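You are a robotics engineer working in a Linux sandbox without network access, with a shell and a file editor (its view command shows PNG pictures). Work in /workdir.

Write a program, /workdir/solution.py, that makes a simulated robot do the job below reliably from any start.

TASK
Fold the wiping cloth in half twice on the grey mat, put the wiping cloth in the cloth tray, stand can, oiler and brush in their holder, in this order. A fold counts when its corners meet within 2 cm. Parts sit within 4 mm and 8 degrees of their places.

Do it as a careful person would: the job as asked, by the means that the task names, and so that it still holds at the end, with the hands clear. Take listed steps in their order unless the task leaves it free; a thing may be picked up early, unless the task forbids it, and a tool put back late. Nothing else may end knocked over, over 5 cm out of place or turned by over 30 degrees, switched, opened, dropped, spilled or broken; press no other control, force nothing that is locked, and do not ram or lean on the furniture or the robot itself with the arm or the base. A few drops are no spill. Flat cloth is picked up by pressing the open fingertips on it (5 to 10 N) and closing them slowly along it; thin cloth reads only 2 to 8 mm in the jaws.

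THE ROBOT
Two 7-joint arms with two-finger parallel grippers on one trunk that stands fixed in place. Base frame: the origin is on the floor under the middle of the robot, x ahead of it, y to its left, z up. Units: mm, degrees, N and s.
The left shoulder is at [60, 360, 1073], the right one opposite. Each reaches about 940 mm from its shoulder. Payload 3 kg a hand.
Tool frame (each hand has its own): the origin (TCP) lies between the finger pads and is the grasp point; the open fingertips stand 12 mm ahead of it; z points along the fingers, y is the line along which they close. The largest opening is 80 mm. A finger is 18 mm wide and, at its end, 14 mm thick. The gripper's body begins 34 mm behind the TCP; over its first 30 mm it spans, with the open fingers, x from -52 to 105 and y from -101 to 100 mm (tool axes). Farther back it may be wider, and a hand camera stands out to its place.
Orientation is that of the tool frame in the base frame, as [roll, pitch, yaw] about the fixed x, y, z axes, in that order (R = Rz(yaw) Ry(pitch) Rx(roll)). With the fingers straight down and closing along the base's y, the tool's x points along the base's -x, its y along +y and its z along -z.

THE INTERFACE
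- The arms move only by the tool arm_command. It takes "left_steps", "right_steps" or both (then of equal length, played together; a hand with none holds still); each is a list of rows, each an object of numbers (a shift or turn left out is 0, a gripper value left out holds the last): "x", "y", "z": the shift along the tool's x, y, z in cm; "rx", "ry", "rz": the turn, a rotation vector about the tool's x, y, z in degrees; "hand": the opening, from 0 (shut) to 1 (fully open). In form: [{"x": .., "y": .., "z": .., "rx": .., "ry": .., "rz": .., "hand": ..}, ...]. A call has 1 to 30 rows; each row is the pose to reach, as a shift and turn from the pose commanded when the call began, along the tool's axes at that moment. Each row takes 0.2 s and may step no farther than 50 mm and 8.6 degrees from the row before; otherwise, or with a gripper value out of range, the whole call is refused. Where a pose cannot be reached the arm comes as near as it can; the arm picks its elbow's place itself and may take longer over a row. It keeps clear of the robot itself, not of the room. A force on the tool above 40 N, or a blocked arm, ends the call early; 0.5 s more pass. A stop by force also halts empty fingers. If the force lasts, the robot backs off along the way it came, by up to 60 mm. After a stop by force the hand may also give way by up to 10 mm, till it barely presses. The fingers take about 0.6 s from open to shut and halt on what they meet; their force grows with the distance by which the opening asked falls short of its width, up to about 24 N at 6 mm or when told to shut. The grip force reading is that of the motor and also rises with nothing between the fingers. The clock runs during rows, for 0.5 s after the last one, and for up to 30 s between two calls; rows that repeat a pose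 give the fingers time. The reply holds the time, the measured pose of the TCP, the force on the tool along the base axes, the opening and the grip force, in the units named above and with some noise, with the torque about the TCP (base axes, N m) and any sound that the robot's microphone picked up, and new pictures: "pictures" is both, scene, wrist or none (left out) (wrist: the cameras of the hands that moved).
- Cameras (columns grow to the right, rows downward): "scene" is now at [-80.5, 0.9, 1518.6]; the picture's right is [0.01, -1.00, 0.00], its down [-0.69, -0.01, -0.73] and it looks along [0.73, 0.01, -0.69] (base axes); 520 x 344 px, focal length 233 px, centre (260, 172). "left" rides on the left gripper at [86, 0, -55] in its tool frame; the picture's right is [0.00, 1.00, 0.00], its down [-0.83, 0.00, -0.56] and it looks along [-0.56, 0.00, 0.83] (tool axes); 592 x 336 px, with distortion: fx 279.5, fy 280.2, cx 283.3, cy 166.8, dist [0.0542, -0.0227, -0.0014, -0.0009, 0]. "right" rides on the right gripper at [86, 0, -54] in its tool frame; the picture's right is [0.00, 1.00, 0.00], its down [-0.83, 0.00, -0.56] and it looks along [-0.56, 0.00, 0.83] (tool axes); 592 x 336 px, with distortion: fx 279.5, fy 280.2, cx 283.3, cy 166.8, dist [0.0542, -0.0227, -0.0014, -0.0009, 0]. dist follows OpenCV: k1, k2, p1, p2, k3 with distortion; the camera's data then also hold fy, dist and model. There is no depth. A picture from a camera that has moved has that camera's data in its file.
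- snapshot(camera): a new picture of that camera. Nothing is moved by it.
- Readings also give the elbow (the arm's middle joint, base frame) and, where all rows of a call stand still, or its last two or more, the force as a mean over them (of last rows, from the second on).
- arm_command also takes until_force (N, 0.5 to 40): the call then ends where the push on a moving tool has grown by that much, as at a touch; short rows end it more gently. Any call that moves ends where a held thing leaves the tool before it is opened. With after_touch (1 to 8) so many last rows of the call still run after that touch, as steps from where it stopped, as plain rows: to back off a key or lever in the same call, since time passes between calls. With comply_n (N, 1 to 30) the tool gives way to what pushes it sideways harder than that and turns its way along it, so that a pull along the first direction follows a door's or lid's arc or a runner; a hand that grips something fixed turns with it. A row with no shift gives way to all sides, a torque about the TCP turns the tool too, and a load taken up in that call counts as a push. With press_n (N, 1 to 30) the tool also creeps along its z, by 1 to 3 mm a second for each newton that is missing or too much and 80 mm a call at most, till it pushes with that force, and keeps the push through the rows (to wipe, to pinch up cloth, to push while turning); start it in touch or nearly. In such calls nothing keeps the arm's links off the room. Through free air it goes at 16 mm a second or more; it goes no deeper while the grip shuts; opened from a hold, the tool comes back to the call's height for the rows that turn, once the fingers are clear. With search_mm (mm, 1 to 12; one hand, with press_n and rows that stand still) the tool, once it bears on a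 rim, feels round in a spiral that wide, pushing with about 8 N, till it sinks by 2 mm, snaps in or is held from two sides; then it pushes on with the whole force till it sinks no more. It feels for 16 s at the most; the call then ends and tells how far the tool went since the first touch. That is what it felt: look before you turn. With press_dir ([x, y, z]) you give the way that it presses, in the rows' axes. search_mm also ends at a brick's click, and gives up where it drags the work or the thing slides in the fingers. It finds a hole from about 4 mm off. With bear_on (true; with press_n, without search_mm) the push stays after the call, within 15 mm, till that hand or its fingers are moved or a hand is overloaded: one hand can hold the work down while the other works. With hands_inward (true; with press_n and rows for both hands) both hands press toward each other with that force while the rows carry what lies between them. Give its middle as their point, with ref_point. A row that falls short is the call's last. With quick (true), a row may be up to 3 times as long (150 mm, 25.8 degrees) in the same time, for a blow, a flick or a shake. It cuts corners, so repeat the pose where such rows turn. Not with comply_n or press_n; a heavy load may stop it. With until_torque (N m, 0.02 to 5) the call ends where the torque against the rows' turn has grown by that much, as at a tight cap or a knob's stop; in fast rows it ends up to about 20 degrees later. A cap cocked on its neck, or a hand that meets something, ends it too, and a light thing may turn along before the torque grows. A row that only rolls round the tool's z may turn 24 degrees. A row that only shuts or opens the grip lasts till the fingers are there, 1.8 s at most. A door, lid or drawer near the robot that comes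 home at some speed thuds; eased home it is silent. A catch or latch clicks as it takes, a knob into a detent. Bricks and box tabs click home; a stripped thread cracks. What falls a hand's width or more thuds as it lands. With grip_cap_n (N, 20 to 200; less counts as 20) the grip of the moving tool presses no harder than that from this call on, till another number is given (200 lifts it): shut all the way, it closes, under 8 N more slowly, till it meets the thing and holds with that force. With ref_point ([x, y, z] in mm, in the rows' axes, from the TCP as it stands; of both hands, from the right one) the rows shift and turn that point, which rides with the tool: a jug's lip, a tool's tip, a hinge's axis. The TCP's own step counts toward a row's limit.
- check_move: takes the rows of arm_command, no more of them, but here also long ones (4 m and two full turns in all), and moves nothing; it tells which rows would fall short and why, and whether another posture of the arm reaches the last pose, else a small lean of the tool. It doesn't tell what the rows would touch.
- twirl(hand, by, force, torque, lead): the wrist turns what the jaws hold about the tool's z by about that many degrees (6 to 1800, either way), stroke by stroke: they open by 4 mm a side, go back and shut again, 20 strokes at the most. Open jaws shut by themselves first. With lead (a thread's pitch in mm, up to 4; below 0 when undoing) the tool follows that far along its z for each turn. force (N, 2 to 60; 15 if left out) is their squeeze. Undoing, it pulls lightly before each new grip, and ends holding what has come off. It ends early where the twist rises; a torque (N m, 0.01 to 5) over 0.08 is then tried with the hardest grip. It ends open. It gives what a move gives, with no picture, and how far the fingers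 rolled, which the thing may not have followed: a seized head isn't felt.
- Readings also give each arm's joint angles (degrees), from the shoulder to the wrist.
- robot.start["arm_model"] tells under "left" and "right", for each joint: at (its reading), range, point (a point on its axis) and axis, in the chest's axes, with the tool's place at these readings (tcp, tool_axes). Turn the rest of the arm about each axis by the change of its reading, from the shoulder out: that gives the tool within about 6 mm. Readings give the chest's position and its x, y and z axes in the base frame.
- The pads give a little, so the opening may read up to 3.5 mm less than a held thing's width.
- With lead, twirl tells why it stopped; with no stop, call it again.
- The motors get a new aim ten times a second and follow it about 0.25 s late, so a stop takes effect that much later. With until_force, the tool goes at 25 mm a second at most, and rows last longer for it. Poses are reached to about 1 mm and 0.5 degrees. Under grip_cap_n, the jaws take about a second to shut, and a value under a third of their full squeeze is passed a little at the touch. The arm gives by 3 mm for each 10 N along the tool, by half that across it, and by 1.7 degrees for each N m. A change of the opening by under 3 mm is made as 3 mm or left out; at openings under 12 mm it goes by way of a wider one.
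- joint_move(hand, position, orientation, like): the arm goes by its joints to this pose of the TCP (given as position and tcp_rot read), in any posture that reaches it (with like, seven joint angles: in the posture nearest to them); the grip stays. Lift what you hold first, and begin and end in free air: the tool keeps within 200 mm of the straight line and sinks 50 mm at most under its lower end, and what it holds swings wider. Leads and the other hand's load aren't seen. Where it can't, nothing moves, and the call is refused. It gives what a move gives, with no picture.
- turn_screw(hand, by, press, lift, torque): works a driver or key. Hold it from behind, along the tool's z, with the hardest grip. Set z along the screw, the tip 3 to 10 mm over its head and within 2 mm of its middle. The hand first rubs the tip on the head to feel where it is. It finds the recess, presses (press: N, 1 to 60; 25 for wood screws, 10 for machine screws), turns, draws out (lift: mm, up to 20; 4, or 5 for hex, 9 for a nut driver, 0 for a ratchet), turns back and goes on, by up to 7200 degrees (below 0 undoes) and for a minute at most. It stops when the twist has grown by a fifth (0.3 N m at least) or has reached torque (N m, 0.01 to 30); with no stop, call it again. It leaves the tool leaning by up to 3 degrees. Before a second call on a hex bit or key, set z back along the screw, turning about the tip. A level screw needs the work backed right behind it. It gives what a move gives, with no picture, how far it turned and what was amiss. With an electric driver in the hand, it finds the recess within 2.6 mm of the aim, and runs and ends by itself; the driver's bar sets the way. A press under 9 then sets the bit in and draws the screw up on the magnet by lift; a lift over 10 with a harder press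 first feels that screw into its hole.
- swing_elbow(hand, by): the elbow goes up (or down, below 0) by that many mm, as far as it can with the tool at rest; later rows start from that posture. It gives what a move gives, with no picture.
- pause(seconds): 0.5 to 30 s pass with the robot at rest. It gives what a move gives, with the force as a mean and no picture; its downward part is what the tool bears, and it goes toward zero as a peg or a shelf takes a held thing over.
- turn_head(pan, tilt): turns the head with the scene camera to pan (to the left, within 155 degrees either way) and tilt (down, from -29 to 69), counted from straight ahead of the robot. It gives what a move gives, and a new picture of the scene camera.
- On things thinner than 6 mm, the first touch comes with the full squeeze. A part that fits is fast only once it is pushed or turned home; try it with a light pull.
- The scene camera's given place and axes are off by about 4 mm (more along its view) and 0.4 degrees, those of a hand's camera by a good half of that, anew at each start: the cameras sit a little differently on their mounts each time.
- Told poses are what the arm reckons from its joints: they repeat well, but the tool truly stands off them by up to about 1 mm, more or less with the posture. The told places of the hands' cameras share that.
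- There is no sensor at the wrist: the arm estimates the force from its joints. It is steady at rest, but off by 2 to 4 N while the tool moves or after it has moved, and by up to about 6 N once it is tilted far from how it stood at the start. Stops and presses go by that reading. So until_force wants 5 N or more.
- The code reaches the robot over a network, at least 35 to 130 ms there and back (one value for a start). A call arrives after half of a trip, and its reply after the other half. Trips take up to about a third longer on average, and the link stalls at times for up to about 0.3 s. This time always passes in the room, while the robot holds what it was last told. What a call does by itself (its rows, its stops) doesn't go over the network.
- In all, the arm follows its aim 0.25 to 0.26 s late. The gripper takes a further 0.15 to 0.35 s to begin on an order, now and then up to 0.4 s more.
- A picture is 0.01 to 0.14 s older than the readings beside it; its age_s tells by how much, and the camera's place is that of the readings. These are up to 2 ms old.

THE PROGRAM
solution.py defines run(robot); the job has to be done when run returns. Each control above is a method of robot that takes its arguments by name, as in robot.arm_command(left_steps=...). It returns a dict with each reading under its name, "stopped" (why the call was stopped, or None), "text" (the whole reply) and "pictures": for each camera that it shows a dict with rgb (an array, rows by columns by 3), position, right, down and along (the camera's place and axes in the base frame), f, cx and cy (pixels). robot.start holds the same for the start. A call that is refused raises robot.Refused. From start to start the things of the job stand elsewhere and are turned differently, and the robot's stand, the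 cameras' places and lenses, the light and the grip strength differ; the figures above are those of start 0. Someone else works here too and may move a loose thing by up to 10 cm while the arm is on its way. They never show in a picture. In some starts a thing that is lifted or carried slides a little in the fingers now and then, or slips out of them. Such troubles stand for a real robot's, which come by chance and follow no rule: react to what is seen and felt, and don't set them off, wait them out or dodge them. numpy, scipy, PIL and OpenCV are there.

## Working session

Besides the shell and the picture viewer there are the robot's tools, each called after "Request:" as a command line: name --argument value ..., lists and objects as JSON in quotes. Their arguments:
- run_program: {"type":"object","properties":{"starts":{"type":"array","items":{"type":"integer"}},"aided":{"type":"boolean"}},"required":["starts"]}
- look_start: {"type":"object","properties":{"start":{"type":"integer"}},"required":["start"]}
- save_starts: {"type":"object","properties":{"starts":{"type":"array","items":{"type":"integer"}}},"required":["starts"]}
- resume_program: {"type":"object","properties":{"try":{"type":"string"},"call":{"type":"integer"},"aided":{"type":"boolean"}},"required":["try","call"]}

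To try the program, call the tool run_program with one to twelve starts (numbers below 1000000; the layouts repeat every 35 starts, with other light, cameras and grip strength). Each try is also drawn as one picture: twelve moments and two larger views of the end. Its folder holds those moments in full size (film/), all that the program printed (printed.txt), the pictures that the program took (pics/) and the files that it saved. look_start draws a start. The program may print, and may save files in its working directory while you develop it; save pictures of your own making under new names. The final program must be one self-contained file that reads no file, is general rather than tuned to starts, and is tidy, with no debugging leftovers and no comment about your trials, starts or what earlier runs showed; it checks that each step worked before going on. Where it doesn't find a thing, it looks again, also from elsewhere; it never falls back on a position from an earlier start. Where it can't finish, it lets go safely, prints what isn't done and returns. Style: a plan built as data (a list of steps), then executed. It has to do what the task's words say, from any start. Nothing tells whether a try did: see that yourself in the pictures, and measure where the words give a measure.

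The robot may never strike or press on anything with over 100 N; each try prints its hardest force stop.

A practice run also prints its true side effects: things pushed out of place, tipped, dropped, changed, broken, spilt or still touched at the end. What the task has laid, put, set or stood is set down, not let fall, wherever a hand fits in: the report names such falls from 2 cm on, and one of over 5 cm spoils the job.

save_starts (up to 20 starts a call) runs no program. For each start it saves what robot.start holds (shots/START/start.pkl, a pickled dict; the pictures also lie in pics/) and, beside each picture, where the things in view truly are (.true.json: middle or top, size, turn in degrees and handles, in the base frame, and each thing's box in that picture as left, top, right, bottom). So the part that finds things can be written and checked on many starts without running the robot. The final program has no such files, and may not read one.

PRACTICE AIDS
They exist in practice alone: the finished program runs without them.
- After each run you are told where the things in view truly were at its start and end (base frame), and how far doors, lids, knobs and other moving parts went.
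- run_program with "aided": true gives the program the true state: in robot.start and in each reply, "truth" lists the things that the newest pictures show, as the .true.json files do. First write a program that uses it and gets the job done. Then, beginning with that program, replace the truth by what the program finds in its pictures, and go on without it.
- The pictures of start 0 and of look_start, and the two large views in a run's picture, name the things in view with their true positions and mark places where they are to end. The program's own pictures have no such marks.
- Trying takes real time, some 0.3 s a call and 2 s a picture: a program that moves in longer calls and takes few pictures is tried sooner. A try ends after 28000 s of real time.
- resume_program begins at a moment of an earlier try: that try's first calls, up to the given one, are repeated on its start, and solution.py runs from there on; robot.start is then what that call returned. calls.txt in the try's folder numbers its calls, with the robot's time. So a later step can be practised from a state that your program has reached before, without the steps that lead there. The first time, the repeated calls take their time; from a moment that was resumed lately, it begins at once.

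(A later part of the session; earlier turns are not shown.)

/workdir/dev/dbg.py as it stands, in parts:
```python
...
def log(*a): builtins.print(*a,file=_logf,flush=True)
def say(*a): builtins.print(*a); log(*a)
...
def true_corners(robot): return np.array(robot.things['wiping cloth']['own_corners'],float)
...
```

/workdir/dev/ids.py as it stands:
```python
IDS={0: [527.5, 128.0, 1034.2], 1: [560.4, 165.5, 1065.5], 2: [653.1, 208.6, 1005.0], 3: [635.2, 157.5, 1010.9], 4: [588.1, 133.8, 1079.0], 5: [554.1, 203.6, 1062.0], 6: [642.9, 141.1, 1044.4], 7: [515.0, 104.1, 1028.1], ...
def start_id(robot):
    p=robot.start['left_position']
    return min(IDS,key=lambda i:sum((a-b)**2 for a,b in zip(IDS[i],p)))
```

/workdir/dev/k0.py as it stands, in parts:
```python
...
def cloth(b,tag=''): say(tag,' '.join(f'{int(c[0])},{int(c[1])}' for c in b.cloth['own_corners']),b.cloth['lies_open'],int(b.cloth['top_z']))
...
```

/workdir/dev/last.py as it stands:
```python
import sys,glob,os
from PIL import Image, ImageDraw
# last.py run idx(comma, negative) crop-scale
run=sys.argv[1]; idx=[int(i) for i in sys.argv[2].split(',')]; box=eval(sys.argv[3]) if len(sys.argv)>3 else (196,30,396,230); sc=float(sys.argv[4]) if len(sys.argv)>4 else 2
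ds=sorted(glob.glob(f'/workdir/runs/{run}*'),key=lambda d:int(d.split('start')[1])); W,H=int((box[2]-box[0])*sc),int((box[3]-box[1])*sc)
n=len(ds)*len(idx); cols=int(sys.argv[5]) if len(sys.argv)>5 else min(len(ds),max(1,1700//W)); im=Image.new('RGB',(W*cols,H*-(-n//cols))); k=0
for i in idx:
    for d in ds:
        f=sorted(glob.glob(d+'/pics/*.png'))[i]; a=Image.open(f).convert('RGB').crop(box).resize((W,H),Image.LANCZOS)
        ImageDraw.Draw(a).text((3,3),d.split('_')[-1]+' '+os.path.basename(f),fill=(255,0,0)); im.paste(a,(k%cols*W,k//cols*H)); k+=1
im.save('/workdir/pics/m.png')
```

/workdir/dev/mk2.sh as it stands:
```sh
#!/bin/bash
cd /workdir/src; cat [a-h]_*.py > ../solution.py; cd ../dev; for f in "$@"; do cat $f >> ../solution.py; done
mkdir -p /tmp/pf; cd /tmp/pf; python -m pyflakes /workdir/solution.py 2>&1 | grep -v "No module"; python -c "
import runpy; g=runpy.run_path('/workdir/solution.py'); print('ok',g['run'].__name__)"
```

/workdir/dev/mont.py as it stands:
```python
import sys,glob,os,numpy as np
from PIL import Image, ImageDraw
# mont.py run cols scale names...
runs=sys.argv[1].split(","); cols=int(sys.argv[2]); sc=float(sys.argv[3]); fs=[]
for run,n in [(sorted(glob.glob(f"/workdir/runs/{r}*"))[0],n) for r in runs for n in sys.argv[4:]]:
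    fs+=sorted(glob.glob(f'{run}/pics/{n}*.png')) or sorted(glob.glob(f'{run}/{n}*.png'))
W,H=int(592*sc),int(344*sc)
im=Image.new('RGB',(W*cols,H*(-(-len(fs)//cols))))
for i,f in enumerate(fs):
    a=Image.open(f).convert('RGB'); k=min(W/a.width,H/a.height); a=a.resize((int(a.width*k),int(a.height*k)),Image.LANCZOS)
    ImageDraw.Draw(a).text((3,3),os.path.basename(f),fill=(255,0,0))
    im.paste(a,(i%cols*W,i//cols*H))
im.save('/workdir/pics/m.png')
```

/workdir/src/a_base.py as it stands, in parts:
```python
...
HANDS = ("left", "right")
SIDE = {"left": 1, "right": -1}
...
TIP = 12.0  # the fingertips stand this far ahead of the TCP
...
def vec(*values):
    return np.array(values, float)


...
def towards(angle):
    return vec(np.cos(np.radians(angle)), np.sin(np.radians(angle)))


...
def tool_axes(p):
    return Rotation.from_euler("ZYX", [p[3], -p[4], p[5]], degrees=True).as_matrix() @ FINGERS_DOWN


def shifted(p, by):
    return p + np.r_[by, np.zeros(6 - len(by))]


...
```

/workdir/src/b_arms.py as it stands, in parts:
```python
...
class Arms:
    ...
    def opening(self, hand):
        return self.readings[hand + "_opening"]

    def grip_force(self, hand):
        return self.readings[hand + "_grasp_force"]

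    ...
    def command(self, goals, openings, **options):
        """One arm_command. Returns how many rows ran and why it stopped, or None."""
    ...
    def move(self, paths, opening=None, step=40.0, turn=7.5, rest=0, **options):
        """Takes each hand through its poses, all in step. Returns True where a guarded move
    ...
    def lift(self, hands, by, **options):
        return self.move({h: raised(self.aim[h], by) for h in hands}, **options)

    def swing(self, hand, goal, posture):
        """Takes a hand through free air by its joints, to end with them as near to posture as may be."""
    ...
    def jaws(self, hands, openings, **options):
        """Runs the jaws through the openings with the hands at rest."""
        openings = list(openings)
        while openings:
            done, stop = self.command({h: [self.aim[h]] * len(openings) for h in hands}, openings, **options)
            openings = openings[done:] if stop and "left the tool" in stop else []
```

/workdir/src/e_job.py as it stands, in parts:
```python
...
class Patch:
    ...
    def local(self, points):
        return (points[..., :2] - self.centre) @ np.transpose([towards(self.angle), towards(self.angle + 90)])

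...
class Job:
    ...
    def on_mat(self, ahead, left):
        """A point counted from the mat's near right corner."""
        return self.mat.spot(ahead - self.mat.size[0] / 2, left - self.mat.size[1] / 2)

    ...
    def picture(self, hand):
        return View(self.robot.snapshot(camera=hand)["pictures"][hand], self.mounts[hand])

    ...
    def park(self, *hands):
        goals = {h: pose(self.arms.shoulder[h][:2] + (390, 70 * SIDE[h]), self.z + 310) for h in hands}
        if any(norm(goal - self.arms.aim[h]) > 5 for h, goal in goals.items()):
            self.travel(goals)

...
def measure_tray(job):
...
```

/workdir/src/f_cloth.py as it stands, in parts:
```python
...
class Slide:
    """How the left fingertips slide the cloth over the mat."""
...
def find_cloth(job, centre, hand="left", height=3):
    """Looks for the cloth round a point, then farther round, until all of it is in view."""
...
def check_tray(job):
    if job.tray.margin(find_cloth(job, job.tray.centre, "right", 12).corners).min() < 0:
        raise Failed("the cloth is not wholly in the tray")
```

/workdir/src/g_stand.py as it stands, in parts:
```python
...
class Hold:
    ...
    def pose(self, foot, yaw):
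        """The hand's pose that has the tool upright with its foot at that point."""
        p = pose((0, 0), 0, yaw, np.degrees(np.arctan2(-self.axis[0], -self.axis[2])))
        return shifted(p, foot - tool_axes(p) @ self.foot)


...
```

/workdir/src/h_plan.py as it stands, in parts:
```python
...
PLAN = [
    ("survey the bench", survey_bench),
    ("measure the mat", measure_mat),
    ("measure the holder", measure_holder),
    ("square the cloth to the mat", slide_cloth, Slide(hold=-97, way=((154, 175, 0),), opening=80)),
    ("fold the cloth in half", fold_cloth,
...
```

```bash
cd /workdir; grep -A200 "STEP f2" runs/025_start1/log.txt | cut -c1-260; ls runs/025_start1/pics; cd dev; python last.py 025 -13,-11,-9,-7,-5,-3 "(0,0,592,336)" 0.5 6
```

```text
STEP f2
LOC [-32.4 167.3 -30.2  18.5 264.4  19.3 261.7 166.6] 22.274016479217252
[59] fold2>swing t=142.5  
[60] fold2>swing t=146.3  
[61] fold2 t=149.2  | l [499.6 141.1 746.2 -97.9   6.5  50.7] F[-2.4, 0.5, 0.1] o=55.8 g=0.0 | r [499.5  14.2 745.8  97.3   6.3 -50.3] F[0.5, 0.1, -1.0] o=55.8 g=0.0 
[62] fold2>shots>picture t=None left 
      ['taken']
[63] fold2>shots>picture t=None right 
      ['taken']
SHOT before 526,4,-6 824,5,2 821,7,1 525,10,-12 [[-5.2, 34.6, 29.0, 140.1, -159.6, 46.1, 75.0], [17.1, 41.0, 25.4, 124.2, -136.8, 44.9, 66.6]]
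[64] fold2 t=152.9  | l [554.1 140.3 768.3 -97.9   6.5  50.7] F[-2.3, -0.6, -1.5] o=55.8 g=0.1 | r [553.3  13.8 768.6  97.3   6.3 -50.3] F[0.6, 1.0, -0.8] o=55.8 g=0.1 
[65] fold2>shots>picture t=None left 
      ['taken']
[66] fold2>shots>picture t=None right 
      ['taken']
SHOT under 538,11,35 824,5,2 821,7,1 534,12,14 [[-6.4, 34.6, 28.1, 132.1, -159.0, 37.9, 71.8], [14.8, 41.1, 24.0, 117.7, -135.7, 38.4, 61.4]]
[67] fold2 t=156.7  | l [537.6 141.2 752.  -97.9   6.4  50.6] F[-0.6, 2.1, 6.1] o=3.1 g=9.4 | r [537.6  13.7 752.1  97.7   6.4 -50.7] F[0.7, 0.1, 4.4] o=3.1 g=8.9 
[68] fold2>shots>picture t=None left 
      ['taken']
[69] fold2>shots>picture t=None right 
      ['taken']
SHOT shut 527,8,21 820,4,2 817,6,1 527,14,20 [[-6.0, 36.1, 28.0, 134.0, -159.7, 41.2, 72.6], [15.5, 42.5, 24.3, 119.2, -137.9, 41.2, 64.1]]
[70] fold2 t=161.5  | l [ 510.9  140.4 1045.5  -97.9    6.3   50.2] F[-1.2, -0.2, -0.5] o=3.1 g=8.1 | r [ 509.9   13.8 1044.3   97.4    6.3  -50.3] F[-0.1, 0.0, -1.5] o=3.1 g=8.3 
[71] fold2>shots>picture t=None left 
      ['taken']
[72] fold2>shots>picture t=None right 
      ['taken']
SHOT hang 500,8,313 511,12,25 504,18,25 499,14,312 [[-16.0, -13.8, 34.0, 140.0, -124.2, -2.0, 51.0], [11.3, -1.0, 27.0, 132.9, -88.7, 19.3, 24.2]]
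[73] fold2 t=167.2  | l [751.7 139.8 866.2 -97.3   6.8  45.5] F[-2.2, 0.7, 0.6] o=3.1 g=8.9 | r [750.6  13.  865.3  96.8   7.  -45.3] F[-0.3, 0.4, -1.3] o=3.1 g=7.9 
[74] fold2>shots>picture t=None left 
      ['taken']
[75] fold2>shots>picture t=None right 
      ['taken']
SHOT dragged 741,7,135 561,16,1 561,22,3 741,14,134 [[0.2, 42.9, 13.2, 94.0, -120.0, 3.9, 30.3], [9.4, 50.3, 20.0, 85.9, -97.1, 16.9, 12.1]]
[76] fold2 t=172.2  | l [585.  140.4 767.  -97.3   6.9  45.2] F[-1.5, -0.7, 1.0] o=3.1 g=8.8 | r [585.1  13.9 767.8  96.8   7.  -45.3] F[0.7, 0.0, -0.9] o=3.1 g=9.0 
[77] fold2>shots>picture t=None left 
      ['taken']
[78] fold2>shots>picture t=None right 
      ['taken']
SHOT laid 576,8,38 558,17,1 559,23,3 575,14,37 [[-12.5, 39.6, 31.6, 124.2, -153.3, 29.1, 60.9], [13.2, 44.0, 22.5, 110.7, -130.6, 29.8, 54.2]]
[79] fold2>jaws t=174.2  | l [585.2 140.5 767.2 -97.3   6.9  45.2] F[-1.2, -0.8, 1.6] o=11.9 g=0.0 | r [585.2  13.9 767.5  96.8   7.  -45.3] F[0.8, -0.1, -0.9] o=11.9 g=0.1 
[80] fold2 t=176.0  | l [554.  148.4 798.  -97.3   6.9  45.2] F[-1.1, 0.8, -0.8] o=11.9 g=0.1 | r [553.5   6.4 798.5  96.8   7.  -45.3] F[-0.2, 0.9, 0.2] o=11.9 g=0.1 
[81] fold2>shots>picture t=None left 
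      ['taken']
[82] fold2>shots>picture t=None right 
      ['taken']
SHOT free 567,3,5 558,16,1 559,23,3 564,9,3 [[-14.9, 31.5, 34.3, 131.8, -152.7, 28.6, 63.7], [12.7, 36.4, 23.9, 118.7, -129.2, 30.2, 55.9]]
[83] fold2>lift t=178.0  | l [554.5 148.8 967.7 -97.3   6.9  45.1] F[-2.5, -0.1, -1.0] o=11.9 g=0.0 | r [553.7   5.1 968.1  96.8   7.  -45.2] F[0.4, 0.1, -1.0] o=11.9 g=0.1 
[84] fold2>swing t=181.9  
[85] fold2>swing t=185.1  
[86] look>travel t=188.8  | l [ 643.9   76.1 1156.7   -0.3  -15.1    0.2] F[0.5, -2.3, -0.1] o=11.9 g=0.2 
[87] g>find_cloth>look>picture t=None left 
      ['taken']
   fit [564.98, 163.72, 558.08, 2.48, 704.29, 4.02, 712.99, 152.94] 0.96
CLOTH [565.  163.7 558.1   2.5 704.3   4.  713.  152.9] [147.2 155.3] -2.4 TRUE [567   3 745 558  16 741 559  23 743 564   9 743]
over 22 [(3.1, 9.4), (3.1, 8.9)] | 526,4,-6 824,5,2 821,7,1 525,10,-12 | 567,3,5 558,16,1 559,23,3 564,9,3
[88] park>travel t=192.7  | l [ 449.8  430.2 1049.3   -0.     0.2   -0.1] F[0.4, -1.7, 0.7] o=11.9 g=0.2 | r [ 450.1 -429.6 1049.5    0.2   -0.     0. ] F[0.6, -0.4, -0.9] o=11.9 g=0.0 
fold 7 148 295 turn 9
000_left.json
000_left.png
000_right.json
000_right.png
000_scene.json
000_scene.png
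002_scene.json
002_scene.png
005_left.json
005_left.png
007_left.json
007_left.png
010_left.json
010_left.png
014_left.json
014_left.png
016_left.json
016_left.png
020_right.json
020_right.png
023_right.json
023_right.png
025_right.json
025_right.png
028_right.json
028_right.png
030_right.json
030_right.png
034_left.json
034_left.png
043_left.json
043_left.png
046_left.json
046_left.png
047_right.json
047_right.png
066_left.json
066_left.png
075_left.json
075_left.png
080_left.json
080_left.png
081_right.json
081_right.png
084_left.json
084_left.png
085_right.json
085_right.png
087_left.json
087_left.png
088_right.json
088_right.png
091_left.json
091_left.png
092_right.json
092_right.png
094_left.json
094_left.png
095_right.json
095_right.png
098_left.json
098_left.png
099_right.json
099_right.png
102_left.json
102_left.png
103_right.json
103_right.png
109_left.json
109_left.png
```

View /workdir/pics/m.png

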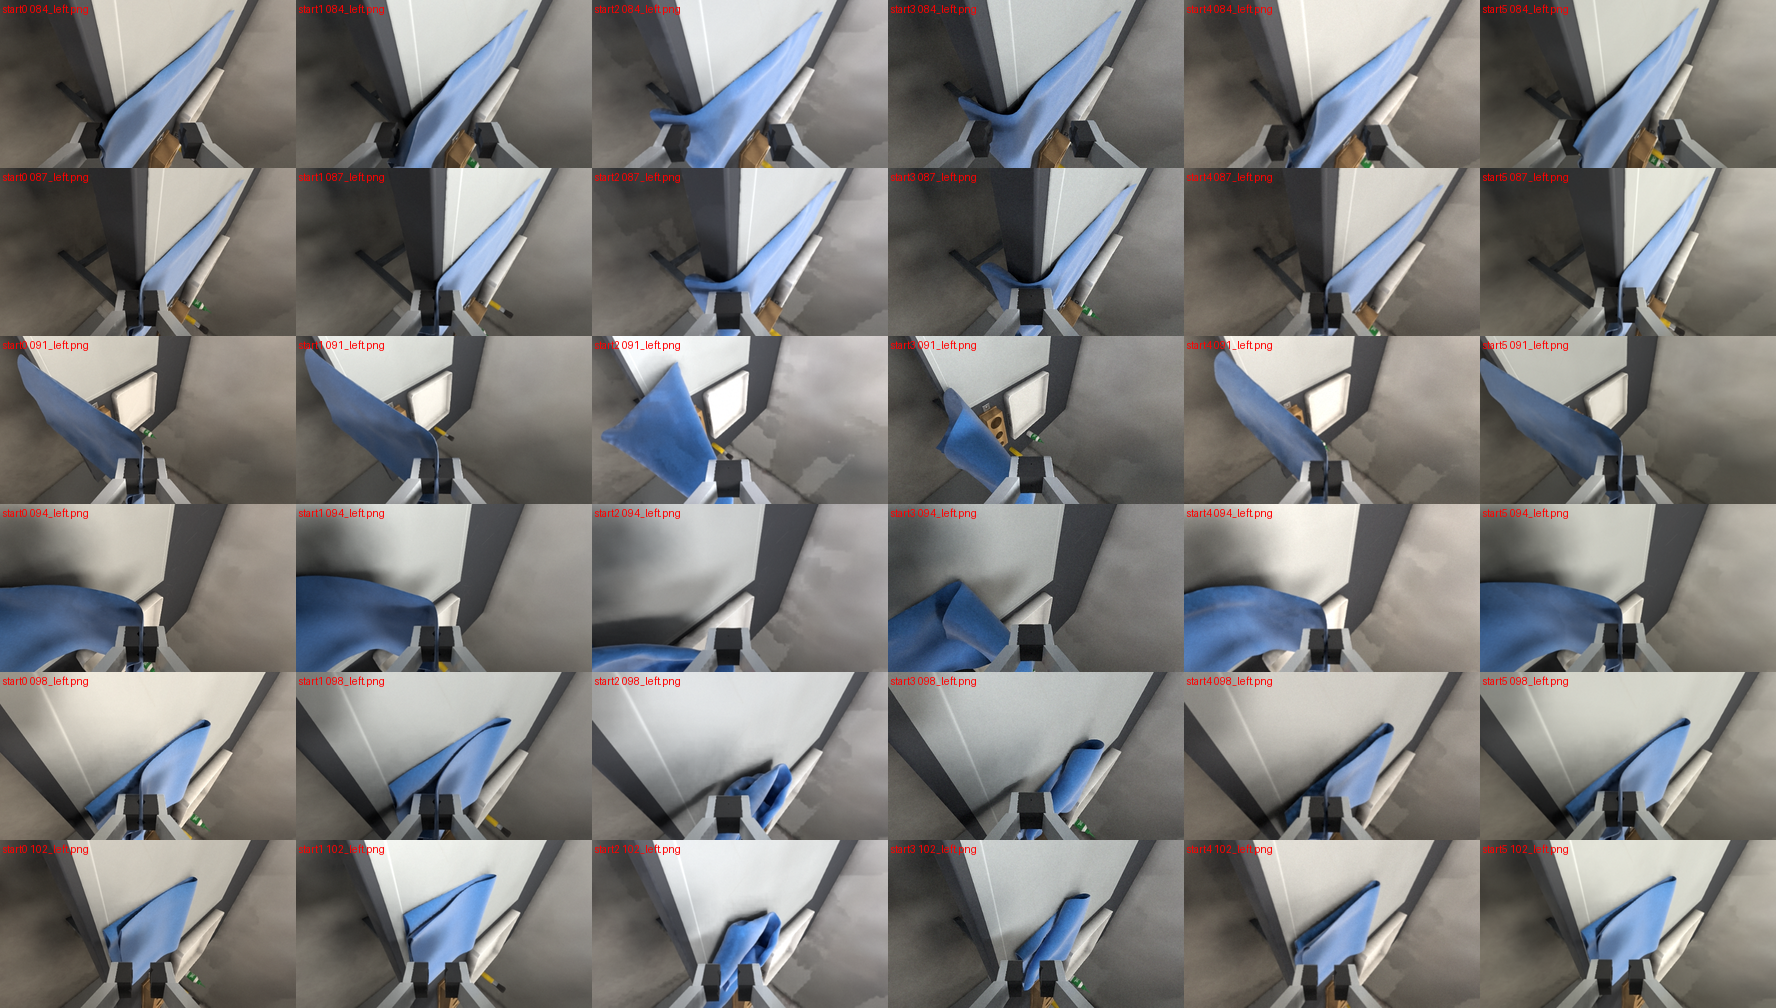

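```bash
cd /workdir; grep -h SHOT runs/025_start[045]/log.txt | cut -c1-200; cd dev; python mont.py 025_start0,025_start1,025_start4,025_start5 4 0.75 088 095 099 103
```

```text
SHOT before 530,3,0 830,4,3 827,6,1 529,5,-3 [[0.6, 33.1, 24.2, 139.4, -159.4, 44.3, 78.1], [16.3, 41.1, 26.0, 124.5, -137.1, 45.1, 66.3]]
SHOT under 533,4,16 830,4,3 827,6,1 531,7,15 [[-1.0, 33.2, 23.3, 131.6, -159.1, 36.3, 75.0], [14.1, 41.2, 24.6, 117.9, -136.1, 38.6, 61.2]]
SHOT shut 533,5,18 825,1,3 824,3,1 531,8,17 [[-0.7, 34.7, 23.6, 133.7, -160.2, 40.5, 76.3], [14.9, 42.6, 25.0, 119.5, -137.8, 42.0, 64.3]]
SHOT hang 505,4,312 518,-1,24 509,4,24 504,7,312 [[-10.0, -13.1, 27.8, 141.3, -117.7, -0.8, 42.9], [10.5, -1.5, 27.7, 133.1, -88.1, 19.3, 23.7]]
SHOT dragged 747,3,133 561,1,1 561,7,3 745,6,133 [[6.3, 42.5, 6.4, 92.0, -124.4, 0.7, 38.8], [8.7, 50.3, 20.7, 86.1, -96.6, 17.0, 11.1]]
SHOT laid 581,5,32 561,1,1 561,7,3 579,8,32 [[-6.4, 37.8, 26.3, 123.3, -154.9, 27.3, 66.2], [12.5, 44.3, 23.2, 110.7, -130.9, 29.9, 54.0]]
SHOT free 571,2,7 560,1,1 560,7,3 569,5,4 [[-8.4, 29.7, 28.5, 131.1, -154.5, 26.9, 68.7], [11.9, 36.7, 24.6, 118.6, -129.5, 30.2, 55.6]]
SHOT before 527,7,-7 824,6,3 822,9,1 526,9,-10 [[-10.1, 35.5, 32.0, 138.3, -157.1, 39.5, 70.7], [16.4, 41.0, 24.9, 122.3, -134.2, 38.5, 64.1]]
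SHOT under 540,13,35 824,6,3 822,9,1 535,12,17 [[-10.8, 35.8, 30.8, 129.8, -155.1, 31.5, 66.3], [14.4, 41.6, 23.3, 115.3, -131.8, 32.2, 57.7]]
SHOT shut 530,10,24 820,5,3 819,8,1 530,12,22 [[-10.8, 37.0, 31.2, 132.3, -156.8, 35.2, 68.0], [15.2, 42.3, 23.7, 117.1, -132.8, 34.9, 60.0]]
SHOT hang 500,9,312 525,3,27 512,17,20 501,12,310 [[-18.1, -15.7, 32.6, 148.1, -81.5, -6.4, 6.8], [11.4, -0.5, 26.4, 133.2, -76.1, 17.0, 12.4]]
SHOT dragged 741,10,137 578,-12,1 568,7,3 742,12,135 [[-3.1, 43.0, 16.8, 95.1, -119.0, 5.1, 27.4], [10.4, 50.1, 18.9, 85.6, -95.4, 16.3, 10.8]]
SHOT laid 575,10,37 575,-11,1 564,6,3 576,12,35 [[-15.4, 40.4, 34.0, 124.7, -153.1, 29.9, 58.9], [14.5, 43.9, 21.5, 110.3, -130.6, 29.2, 54.8]]
SHOT free 566,6,6 575,-10,1 563,7,3 566,8,4 [[-18.0, 32.3, 36.8, 132.4, -152.1, 29.6, 61.8], [14.0, 36.4, 22.8, 118.2, -129.3, 29.6, 56.3]]
SHOT before 527,5,-6 824,5,2 822,7,1 526,9,-11 [[-5.3, 35.8, 29.5, 142.0, -161.0, 53.6, 75.5], [21.2, 41.0, 22.8, 125.2, -139.3, 50.2, 70.4]]
SHOT under 528,6,16 824,5,2 822,7,1 525,10,14 [[-6.7, 34.9, 28.8, 134.8, -161.0, 45.4, 73.2], [18.8, 40.7, 21.5, 119.1, -139.3, 43.7, 66.2]]
SHOT shut 527,7,18 822,3,3 820,6,1 526,12,18 [[-5.8, 37.0, 28.4, 136.2, -161.7, 49.4, 73.5], [19.7, 42.5, 21.6, 120.1, -140.5, 46.7, 68.2]]
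SHOT hang 501,7,308 510,5,22 509,9,22 499,11,308 [[-11.6, -14.0, 33.1, 140.7, -139.6, 4.1, 67.9], [15.2, -0.2, 24.3, 132.5, -100.3, 22.4, 34.6]]
SHOT dragged 743,8,136 562,3,1 561,9,3 742,12,136 [[-1.9, 43.1, 15.3, 94.4, -120.0, 4.6, 29.4], [10.9, 50.3, 18.1, 85.2, -95.2, 15.9, 10.9]]
SHOT laid 579,8,35 561,3,1 561,9,3 577,12,35 [[-13.0, 40.0, 31.9, 124.2, -153.7, 29.7, 61.2], [14.9, 44.3, 20.8, 109.7, -131.1, 29.0, 55.2]]
SHOT free 567,5,6 558,3,1 557,9,3 564,8,4 [[-15.5, 32.0, 34.6, 131.9, -153.2, 29.2, 64.0], [14.4, 36.7, 22.1, 117.9, -130.0, 29.5, 56.9]]
```

View /workdir/pics/m.png

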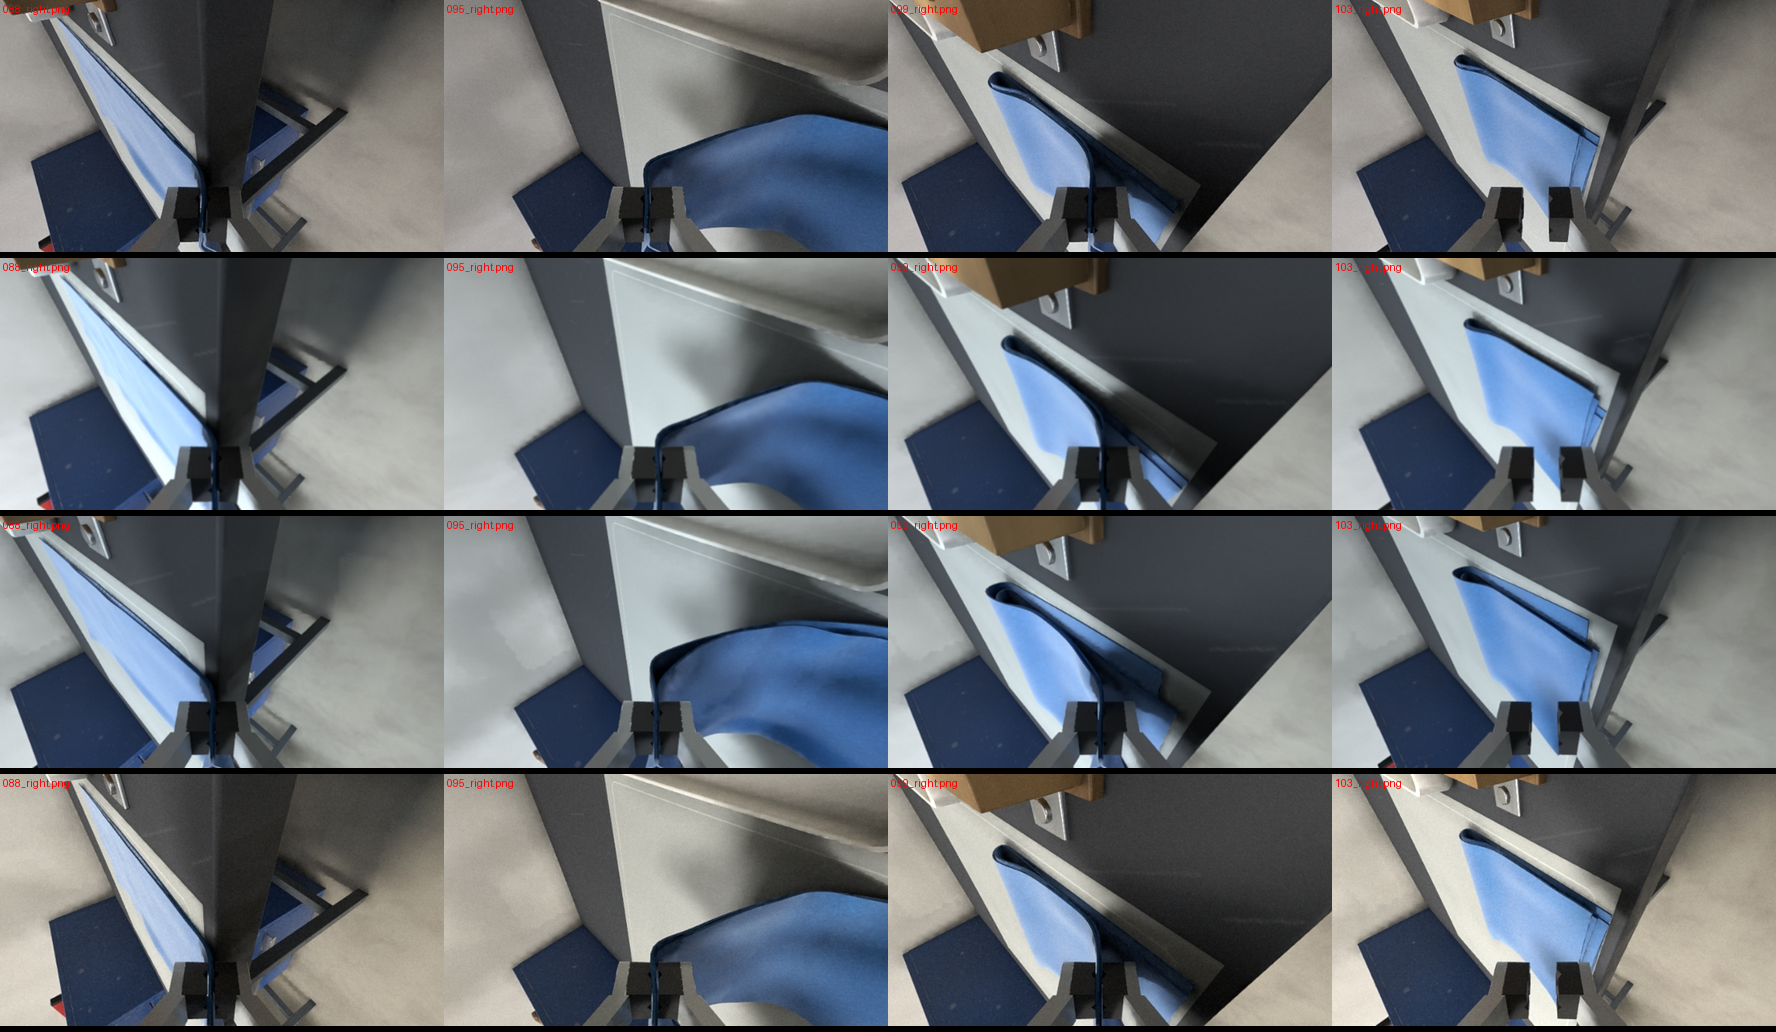

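```bash
cd /workdir; cat > dev/e18.py <<'E'
UPTO=9
SLANT_POSTURE={'left':(-5,33,29,140,-159,46,75),'right':(17,35,25,124,-130,40,62)}
def slanted(job,hand,ahead,left,height,pitch,splay=10):
    yaw,tilt,roll=Rotation.from_euler("ZXY",[job.mat.angle-90*SIDE[hand],SIDE[hand]*pitch,-splay],degrees=True).as_euler("ZYX",degrees=True)
    p=pose(job.on_mat(ahead,left),job.z+height,yaw,-tilt,roll); return shifted(p,-TIP*tool_axes(p)[:,2])
def tcs(job): return ' '.join(f'{a:.0f},{b:.0f},{c-740:.0f}' for a,b,c in true_corners(job.robot))
def shots(job,tag,hands=HANDS):
    for h in hands: job.picture(h)
    log('SHOT',tag,tcs(job),[job.arms.readings[h+'_joint angles'] for h in hands])
edge=-9
def take(job,lefts,th=52,splay=10):
    A=job.arms
    def both(*pts): return {h:[slanted(job,h,x,lefts[h],z,t,splay) for x,z,t in pts] for h in lefts}
    for h in lefts: A.swing(h,both((edge-30,200,th))[h][0],SLANT_POSTURE[h])
    o=56; n=towards(th)*o/2
    A.move(both((edge-40,200,th),(edge-40,-24+n[1],th)),o,step=25)
    A.move(both((edge-4+n[0],-24+n[1],th),(edge-4+n[0],-2+n[1],th)),step=6,rest=1); shots(job,'under',lefts)
    os_=np.linspace(o,4,12)[1:]; pts=[(edge-3+towards(th)[0]*k/2,3+towards(th)[1]*k/2,th) for k in [o,*os_,4,4]]
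    A.command(both(*pts),[*os_,0,0,0]); shots(job,'shut',lefts); return [(A.opening(h),round(A.grip_force(h))) for h in lefts]
def home(job,hands):
    A=job.arms
    for h in hands: A.swing(h,pose(A.shoulder[h][:2]+(390,70*SIDE[h]),job.z+310),(0,-2,0,127,0,55,0))
def fold2(job,peak,back,hend,tend,sweep):
    A=job.arms; cl=job.cloth; c0=tcs(job)
    loc=job.mat.local(cl.corners)+vec(*job.mat.size)/2
    lefts={'left':loc[0,1]-13,'right':loc[1,1]+13}; ends={'left':loc[3]-(0,13),'right':loc[2]+(0,13)}; over=edge-loc[:2,0].mean(); log('LOC',loc.ravel(),over)
    g=take(job,lefts)
    def both(*pts): return {h:[slanted(job,h,edge+s*(ends[h][0]-back-edge),lefts[h]+s*(ends[h][1]-lefts[h]),z,t) for s,z,t in pts] for h in HANDS}
    A.move(both((.08,.4*peak,50),(.3,.85*peak,45),(.57,peak,35)),step=15,turn=4); shots(job,'peak')
    A.move(both((.83,.65*peak,22),(1,hend,tend)),step=12,turn=4,rest=1); shots(job,'laid')
    A.jaws(HANDS,[16]*3)
    A.move({h:[shifted(A.aim[h],(sweep,0,0)),shifted(A.aim[h],(sweep+10,0,50))] for h in HANDS},step=8); shots(job,'free')
    A.lift(HANDS,170); home(job,HANDS)
    find_cloth(job,job.on_mat(200,92),height=5)
    say('over %.0f'%over,g,'|',c0,'|',tcs(job))
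def carry(job,inset,tend):
    A=job.arms; cl=job.cloth; c0=tcs(job); job.park('left'); measure_tray(job); job.park('right')
    loc=job.mat.local(cl.corners)+vec(*job.mat.size)/2; left=loc[1,1]+inset; log('LOC',loc.ravel())
    g=take(job,{'right':left},splay=0)
    tx,ty=job.mat.local(job.tray.centre)+vec(*job.mat.size)/2; ty+=left-loc[:,1].mean()
    def one(*pts): return {'right':[slanted(job,'right',x,y,z,t,0) for x,y,z,t in pts]}
    A.move(one((edge,left,40,50),(edge+40,left,130,45),(edge+110,left,185,40)),step=15,turn=4); shots(job,'hang',['right'])
    A.move(one((tx+65,ty,185,30),(tx+65,ty,150,30)),step=20,turn=4,rest=2); shots(job,'over',['right'])
    A.move(one((tx+25,ty,85,25),(tx-48,ty,22,tend)),step=10,turn=4,rest=1); shots(job,'laid',['right'])
    A.jaws(['right'],[16]*3); h='right'
    A.move({h:[shifted(A.aim[h],(-12,0,4)),shifted(A.aim[h],(-22,0,50))]},step=8); shots(job,'free',[h])
    A.lift([h],170); home(job,[h]); check_tray(job)
    say(g,'|',c0,'|',tcs(job),'mid',job.cloth.centre-job.tray.centre)
def setup(job):
    global put_in_tray,fold_cloth
    k=start_id(job.robot); a,b={0:((100,18,16,15,20),(74,8)),1:((125,18,16,15,20),(45,8)),2:((75,18,16,15,20),(74,8)),3:((100,18,16,5,20),(45,8)),4:((100,18,22,22,10),(74,0)),5:((100,18,12,15,0),(30,8))}[k]
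    PLAN[5]=('turn',slide_cloth,Slide(hold=0,way=((142,175,15),(153,165,75),(153,135,90),(121,92,90)),opening=80))
    PLAN[6]=('f2',fold2,*a)
    PLAN[7]=('turn',slide_cloth,Slide(hold=0,way=((180,115,-15),(140,115,-75),(110,110,-90),(46,110,-90)),opening=60))
    PLAN[8]=('put',carry,*b)
E
cd dev; ./mk2.sh dbg.py ids.py e18.py
```

```text
ok run
```

Request:
run_program --starts '[0,1,2,3,4,5]' --aided true

```text
start 0: the program ran to its end; ended at 246 s after 113 calls; force stops 0; side effects: none; picture: runs/026_start0/film.png
truly, at the start (base frame, mm): wiping cloth middle [765.0, 195.0, 742.0], its own corners [[604.0, 327.0, 741.0], [633.0, 33.0, 741.0], [926.0, 79.0, 741.0], [899.0, 343.0, 741.0]], 95% lying open; grey mat top [760.0, 200.0, 740.0], turned -90.0 degrees; cloth tray top [818.0, -135.0, 744.0], turned -90.0 degrees; cleaner can middle [654.0, -308.0, 802.0], turned -65.0 degrees; oiler middle [858.0, -324.0, 792.0], turned -79.0 degrees; dusting brush middle [785.0, -331.0, 799.0], turned -78.0 degrees
truly, at the end (base frame, mm): wiping cloth middle [813.0, -148.0, 757.0], its own corners [[753.0, -211.0, 745.0], [745.0, -198.0, 747.0], [732.0, -164.0, 749.0], [760.0, -228.0, 753.0]], 21% lying open; grey mat top [760.0, 200.0, 740.0], turned -90.0 degrees; cloth tray top [818.0, -135.0, 744.0], turned -90.0 degrees; cleaner can middle [654.0, -308.0, 802.0], turned -65.0 degrees; oiler middle [858.0, -324.0, 792.0], turned -79.0 degrees; dusting brush middle [785.0, -331.0, 799.0], turned -78.0 degrees
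over 19 [(2.8, 24), (3.6, 7)] | 530,3,-1 829,4,3 827,6,1 529,6,-4 | 849,2,2 828,1,2 826,4,1 848,5,5
[(4.8, 24)] | 531,15,-1 531,36,-4 535,37,-6 534,16,2 | 753,-211,5 745,-198,7 732,-164,9 760,-228,13 mid [10.8  1.8]
fold 4 148 294 turn 4 turn 23

start 1: the program ran to its end; ended at 162 s after 71 calls; force stops 0; side effects: ck cloth is still touched; picture: runs/026_start1/film.png
truly, at the start (base frame, mm): wiping cloth middle [765.0, 195.0, 742.0], its own corners [[604.0, 327.0, 741.0], [633.0, 33.0, 741.0], [926.0, 79.0, 741.0], [899.0, 343.0, 741.0]], 95% lying open; grey mat top [760.0, 200.0, 740.0], turned -90.0 degrees; cloth tray top [818.0, -135.0, 744.0], turned -90.0 degrees; cleaner can middle [628.0, -323.0, 802.0], turned -94.0 degrees; oiler middle [731.0, -333.0, 792.0], turned -125.0 degrees; dusting brush middle [849.0, -315.0, 799.0], turned -89.0 degrees; cloth tray middle [818.0, -135.0, 755.0], turned -90.0 degrees
truly, at the end (base frame, mm): wiping cloth middle [739.0, 74.0, 765.0], its own corners [[735.0, 5.0, 851.0], [825.0, 2.0, 742.0], [823.0, 6.0, 741.0], [733.0, 11.0, 852.0]], 27% lying open; cloth tray top [818.0, -135.0, 744.0], turned -90.0 degrees; cleaner can middle [628.0, -323.0, 802.0], turned -94.0 degrees; oiler middle [731.0, -333.0, 792.0], turned -125.0 degrees; cloth tray middle [818.0, -135.0, 755.0], turned -90.0 degrees
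ERROR f2 Failed("a pose is out of the arm's reach")
fold 7 148 294 turn 7

start 2: the program ran to its end; ended at 244 s after 114 calls; force stops 0; side effects: none; picture: runs/026_start2/film.png
truly, at the start (base frame, mm): wiping cloth middle [765.0, 195.0, 742.0], its own corners [[604.0, 327.0, 741.0], [633.0, 33.0, 741.0], [926.0, 79.0, 741.0], [899.0, 343.0, 741.0]], 95% lying open; grey mat top [760.0, 200.0, 740.0], turned -90.0 degrees; cloth tray top [818.0, -135.0, 744.0], turned -90.0 degrees; cleaner can middle [600.0, -264.0, 802.0], turned -120.0 degrees; oiler middle [651.0, -328.0, 792.0], turned -87.0 degrees; dusting brush middle [716.0, -311.0, 799.0], turned -97.0 degrees; cloth tray middle [818.0, -135.0, 755.0], turned -90.0 degrees
truly, at the end (base frame, mm): wiping cloth middle [811.0, -129.0, 759.0], its own corners [[751.0, -191.0, 745.0], [735.0, -148.0, 745.0], [736.0, -142.0, 746.0], [763.0, -206.0, 750.0]], 21% lying open; grey mat top [760.0, 200.0, 740.0], turned -90.0 degrees; cloth tray top [818.0, -135.0, 744.0], turned -90.0 degrees; cleaner can middle [600.0, -264.0, 802.0], turned -120.0 degrees; oiler middle [651.0, -328.0, 792.0], turned -87.0 degrees; dusting brush middle [716.0, -311.0, 799.0], turned -97.0 degrees
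over 21 [(2.9, 22), (3.1, 13)] | 528,3,-3 826,3,2 823,6,1 526,9,-7 | 839,3,2 823,0,3 820,3,1 838,7,5
[(4.4, 32)] | 531,15,1 529,31,-4 533,34,-6 535,16,5 | 751,-191,5 735,-148,5 736,-142,6 763,-206,10 mid [ 4.  -1.5]
fold 7 149 295 turn 7 turn 21

start 3: the program ran to its end; ended at 163 s after 71 calls; force stops 0; side effects: ck cloth is still touched; picture: runs/026_start3/film.png
truly, at the start (base frame, mm): wiping cloth middle [765.0, 195.0, 742.0], its own corners [[604.0, 327.0, 741.0], [633.0, 33.0, 741.0], [926.0, 79.0, 741.0], [899.0, 343.0, 741.0]], 95% lying open; grey mat top [760.0, 200.0, 740.0], turned -90.0 degrees; cloth tray top [818.0, -135.0, 744.0], turned -90.0 degrees; cleaner can middle [596.0, -336.0, 802.0], turned -70.0 degrees; oiler middle [828.0, -326.0, 792.0], turned -91.0 degrees; dusting brush middle [704.0, -327.0, 799.0], turned -98.0 degrees; cloth tray middle [818.0, -135.0, 755.0], turned -90.0 degrees
truly, at the end (base frame, mm): wiping cloth middle [757.0, 71.0, 746.0], its own corners [[801.0, 2.0, 779.0], [823.0, 0.0, 743.0], [822.0, 3.0, 741.0], [800.0, 5.0, 780.0]], 24% lying open; grey mat top [760.0, 200.0, 740.0], turned -90.0 degrees; cloth tray middle [818.0, -135.0, 755.0], turned -90.0 degrees
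ERROR f2 Failed("a pose is out of the arm's reach")
fold 4 149 296 turn 4

start 4: the program ran to its end; ended at 253 s after 113 calls; force stops 0; side effects: none; picture: runs/026_start4/film.png
truly, at the start (base frame, mm): wiping cloth middle [765.0, 195.0, 742.0], its own corners [[604.0, 327.0, 741.0], [633.0, 33.0, 741.0], [926.0, 79.0, 741.0], [899.0, 343.0, 741.0]], 95% lying open; grey mat top [760.0, 200.0, 740.0], turned -90.0 degrees; cloth tray top [818.0, -135.0, 744.0], turned -90.0 degrees; cleaner can middle [586.0, -308.0, 802.0], turned -89.0 degrees; oiler middle [734.0, -287.0, 792.0], turned -116.0 degrees; dusting brush middle [706.0, -337.0, 799.0], turned -56.0 degrees; cloth tray middle [818.0, -135.0, 755.0], turned -90.0 degrees
truly, at the end (base frame, mm): wiping cloth middle [811.0, -127.0, 752.0], its own corners [[744.0, -174.0, 745.0], [737.0, -161.0, 745.0], [737.0, -129.0, 745.0], [746.0, -204.0, 745.0]], 25% lying open; grey mat top [760.0, 200.0, 740.0], turned -90.0 degrees; cloth tray top [818.0, -135.0, 744.0], turned -90.0 degrees; cleaner can middle [586.0, -308.0, 802.0], turned -89.0 degrees; oiler middle [734.0, -287.0, 792.0], turned -116.0 degrees; dusting brush middle [706.0, -337.0, 799.0], turned -56.0 degrees
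over 17 [(2.6, 42), (3.1, 18)] | 531,5,1 830,5,3 828,8,1 529,8,-3 | 845,4,1 826,3,3 825,6,1 844,7,4
[(4.2, 43)] | 531,16,-1 530,34,-4 534,36,-6 533,18,3 | 744,-174,5 737,-161,5 737,-129,5 746,-204,5 mid [1.  1.6]
fold 4 147 293 turn 5 turn 21

start 5: the program ran to its end; ended at 246 s after 113 calls; force stops 0; side effects: none; picture: runs/026_start5/film.png
truly, at the start (base frame, mm): wiping cloth middle [765.0, 195.0, 742.0], its own corners [[604.0, 327.0, 741.0], [633.0, 33.0, 741.0], [926.0, 79.0, 741.0], [899.0, 343.0, 741.0]], 95% lying open; grey mat top [760.0, 200.0, 740.0], turned -90.0 degrees; cloth tray top [818.0, -135.0, 744.0], turned -90.0 degrees; cleaner can middle [646.0, -328.0, 802.0], turned -85.0 degrees; oiler middle [732.0, -332.0, 792.0], turned -68.0 degrees; dusting brush middle [739.0, -285.0, 799.0], turned -76.0 degrees
truly, at the end (base frame, mm): wiping cloth middle [820.0, -153.0, 758.0], its own corners [[742.0, -202.0, 745.0], [742.0, -191.0, 746.0], [744.0, -190.0, 745.0], [743.0, -199.0, 747.0]], 18% lying open; grey mat top [760.0, 200.0, 740.0], turned -90.0 degrees; cloth tray top [818.0, -135.0, 744.0], turned -90.0 degrees; cleaner can middle [646.0, -328.0, 802.0], turned -85.0 degrees; oiler middle [732.0, -332.0, 792.0], turned -68.0 degrees; dusting brush middle [676.0, -290.0, 751.0], turned -85.0 degrees
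over 19 [(3.8, 12), (2.9, 21)] | 531,5,1 830,4,2 827,6,1 528,9,-3 | 837,2,3 825,0,3 823,3,1 836,5,5
[(4.6, 30)] | 533,19,1 531,30,-4 535,33,-6 535,21,4 | 742,-202,5 742,-191,6 744,-190,5 743,-199,7 mid [  4.5 -27.7]
fold 5 148 294 turn 6 turn 16
```

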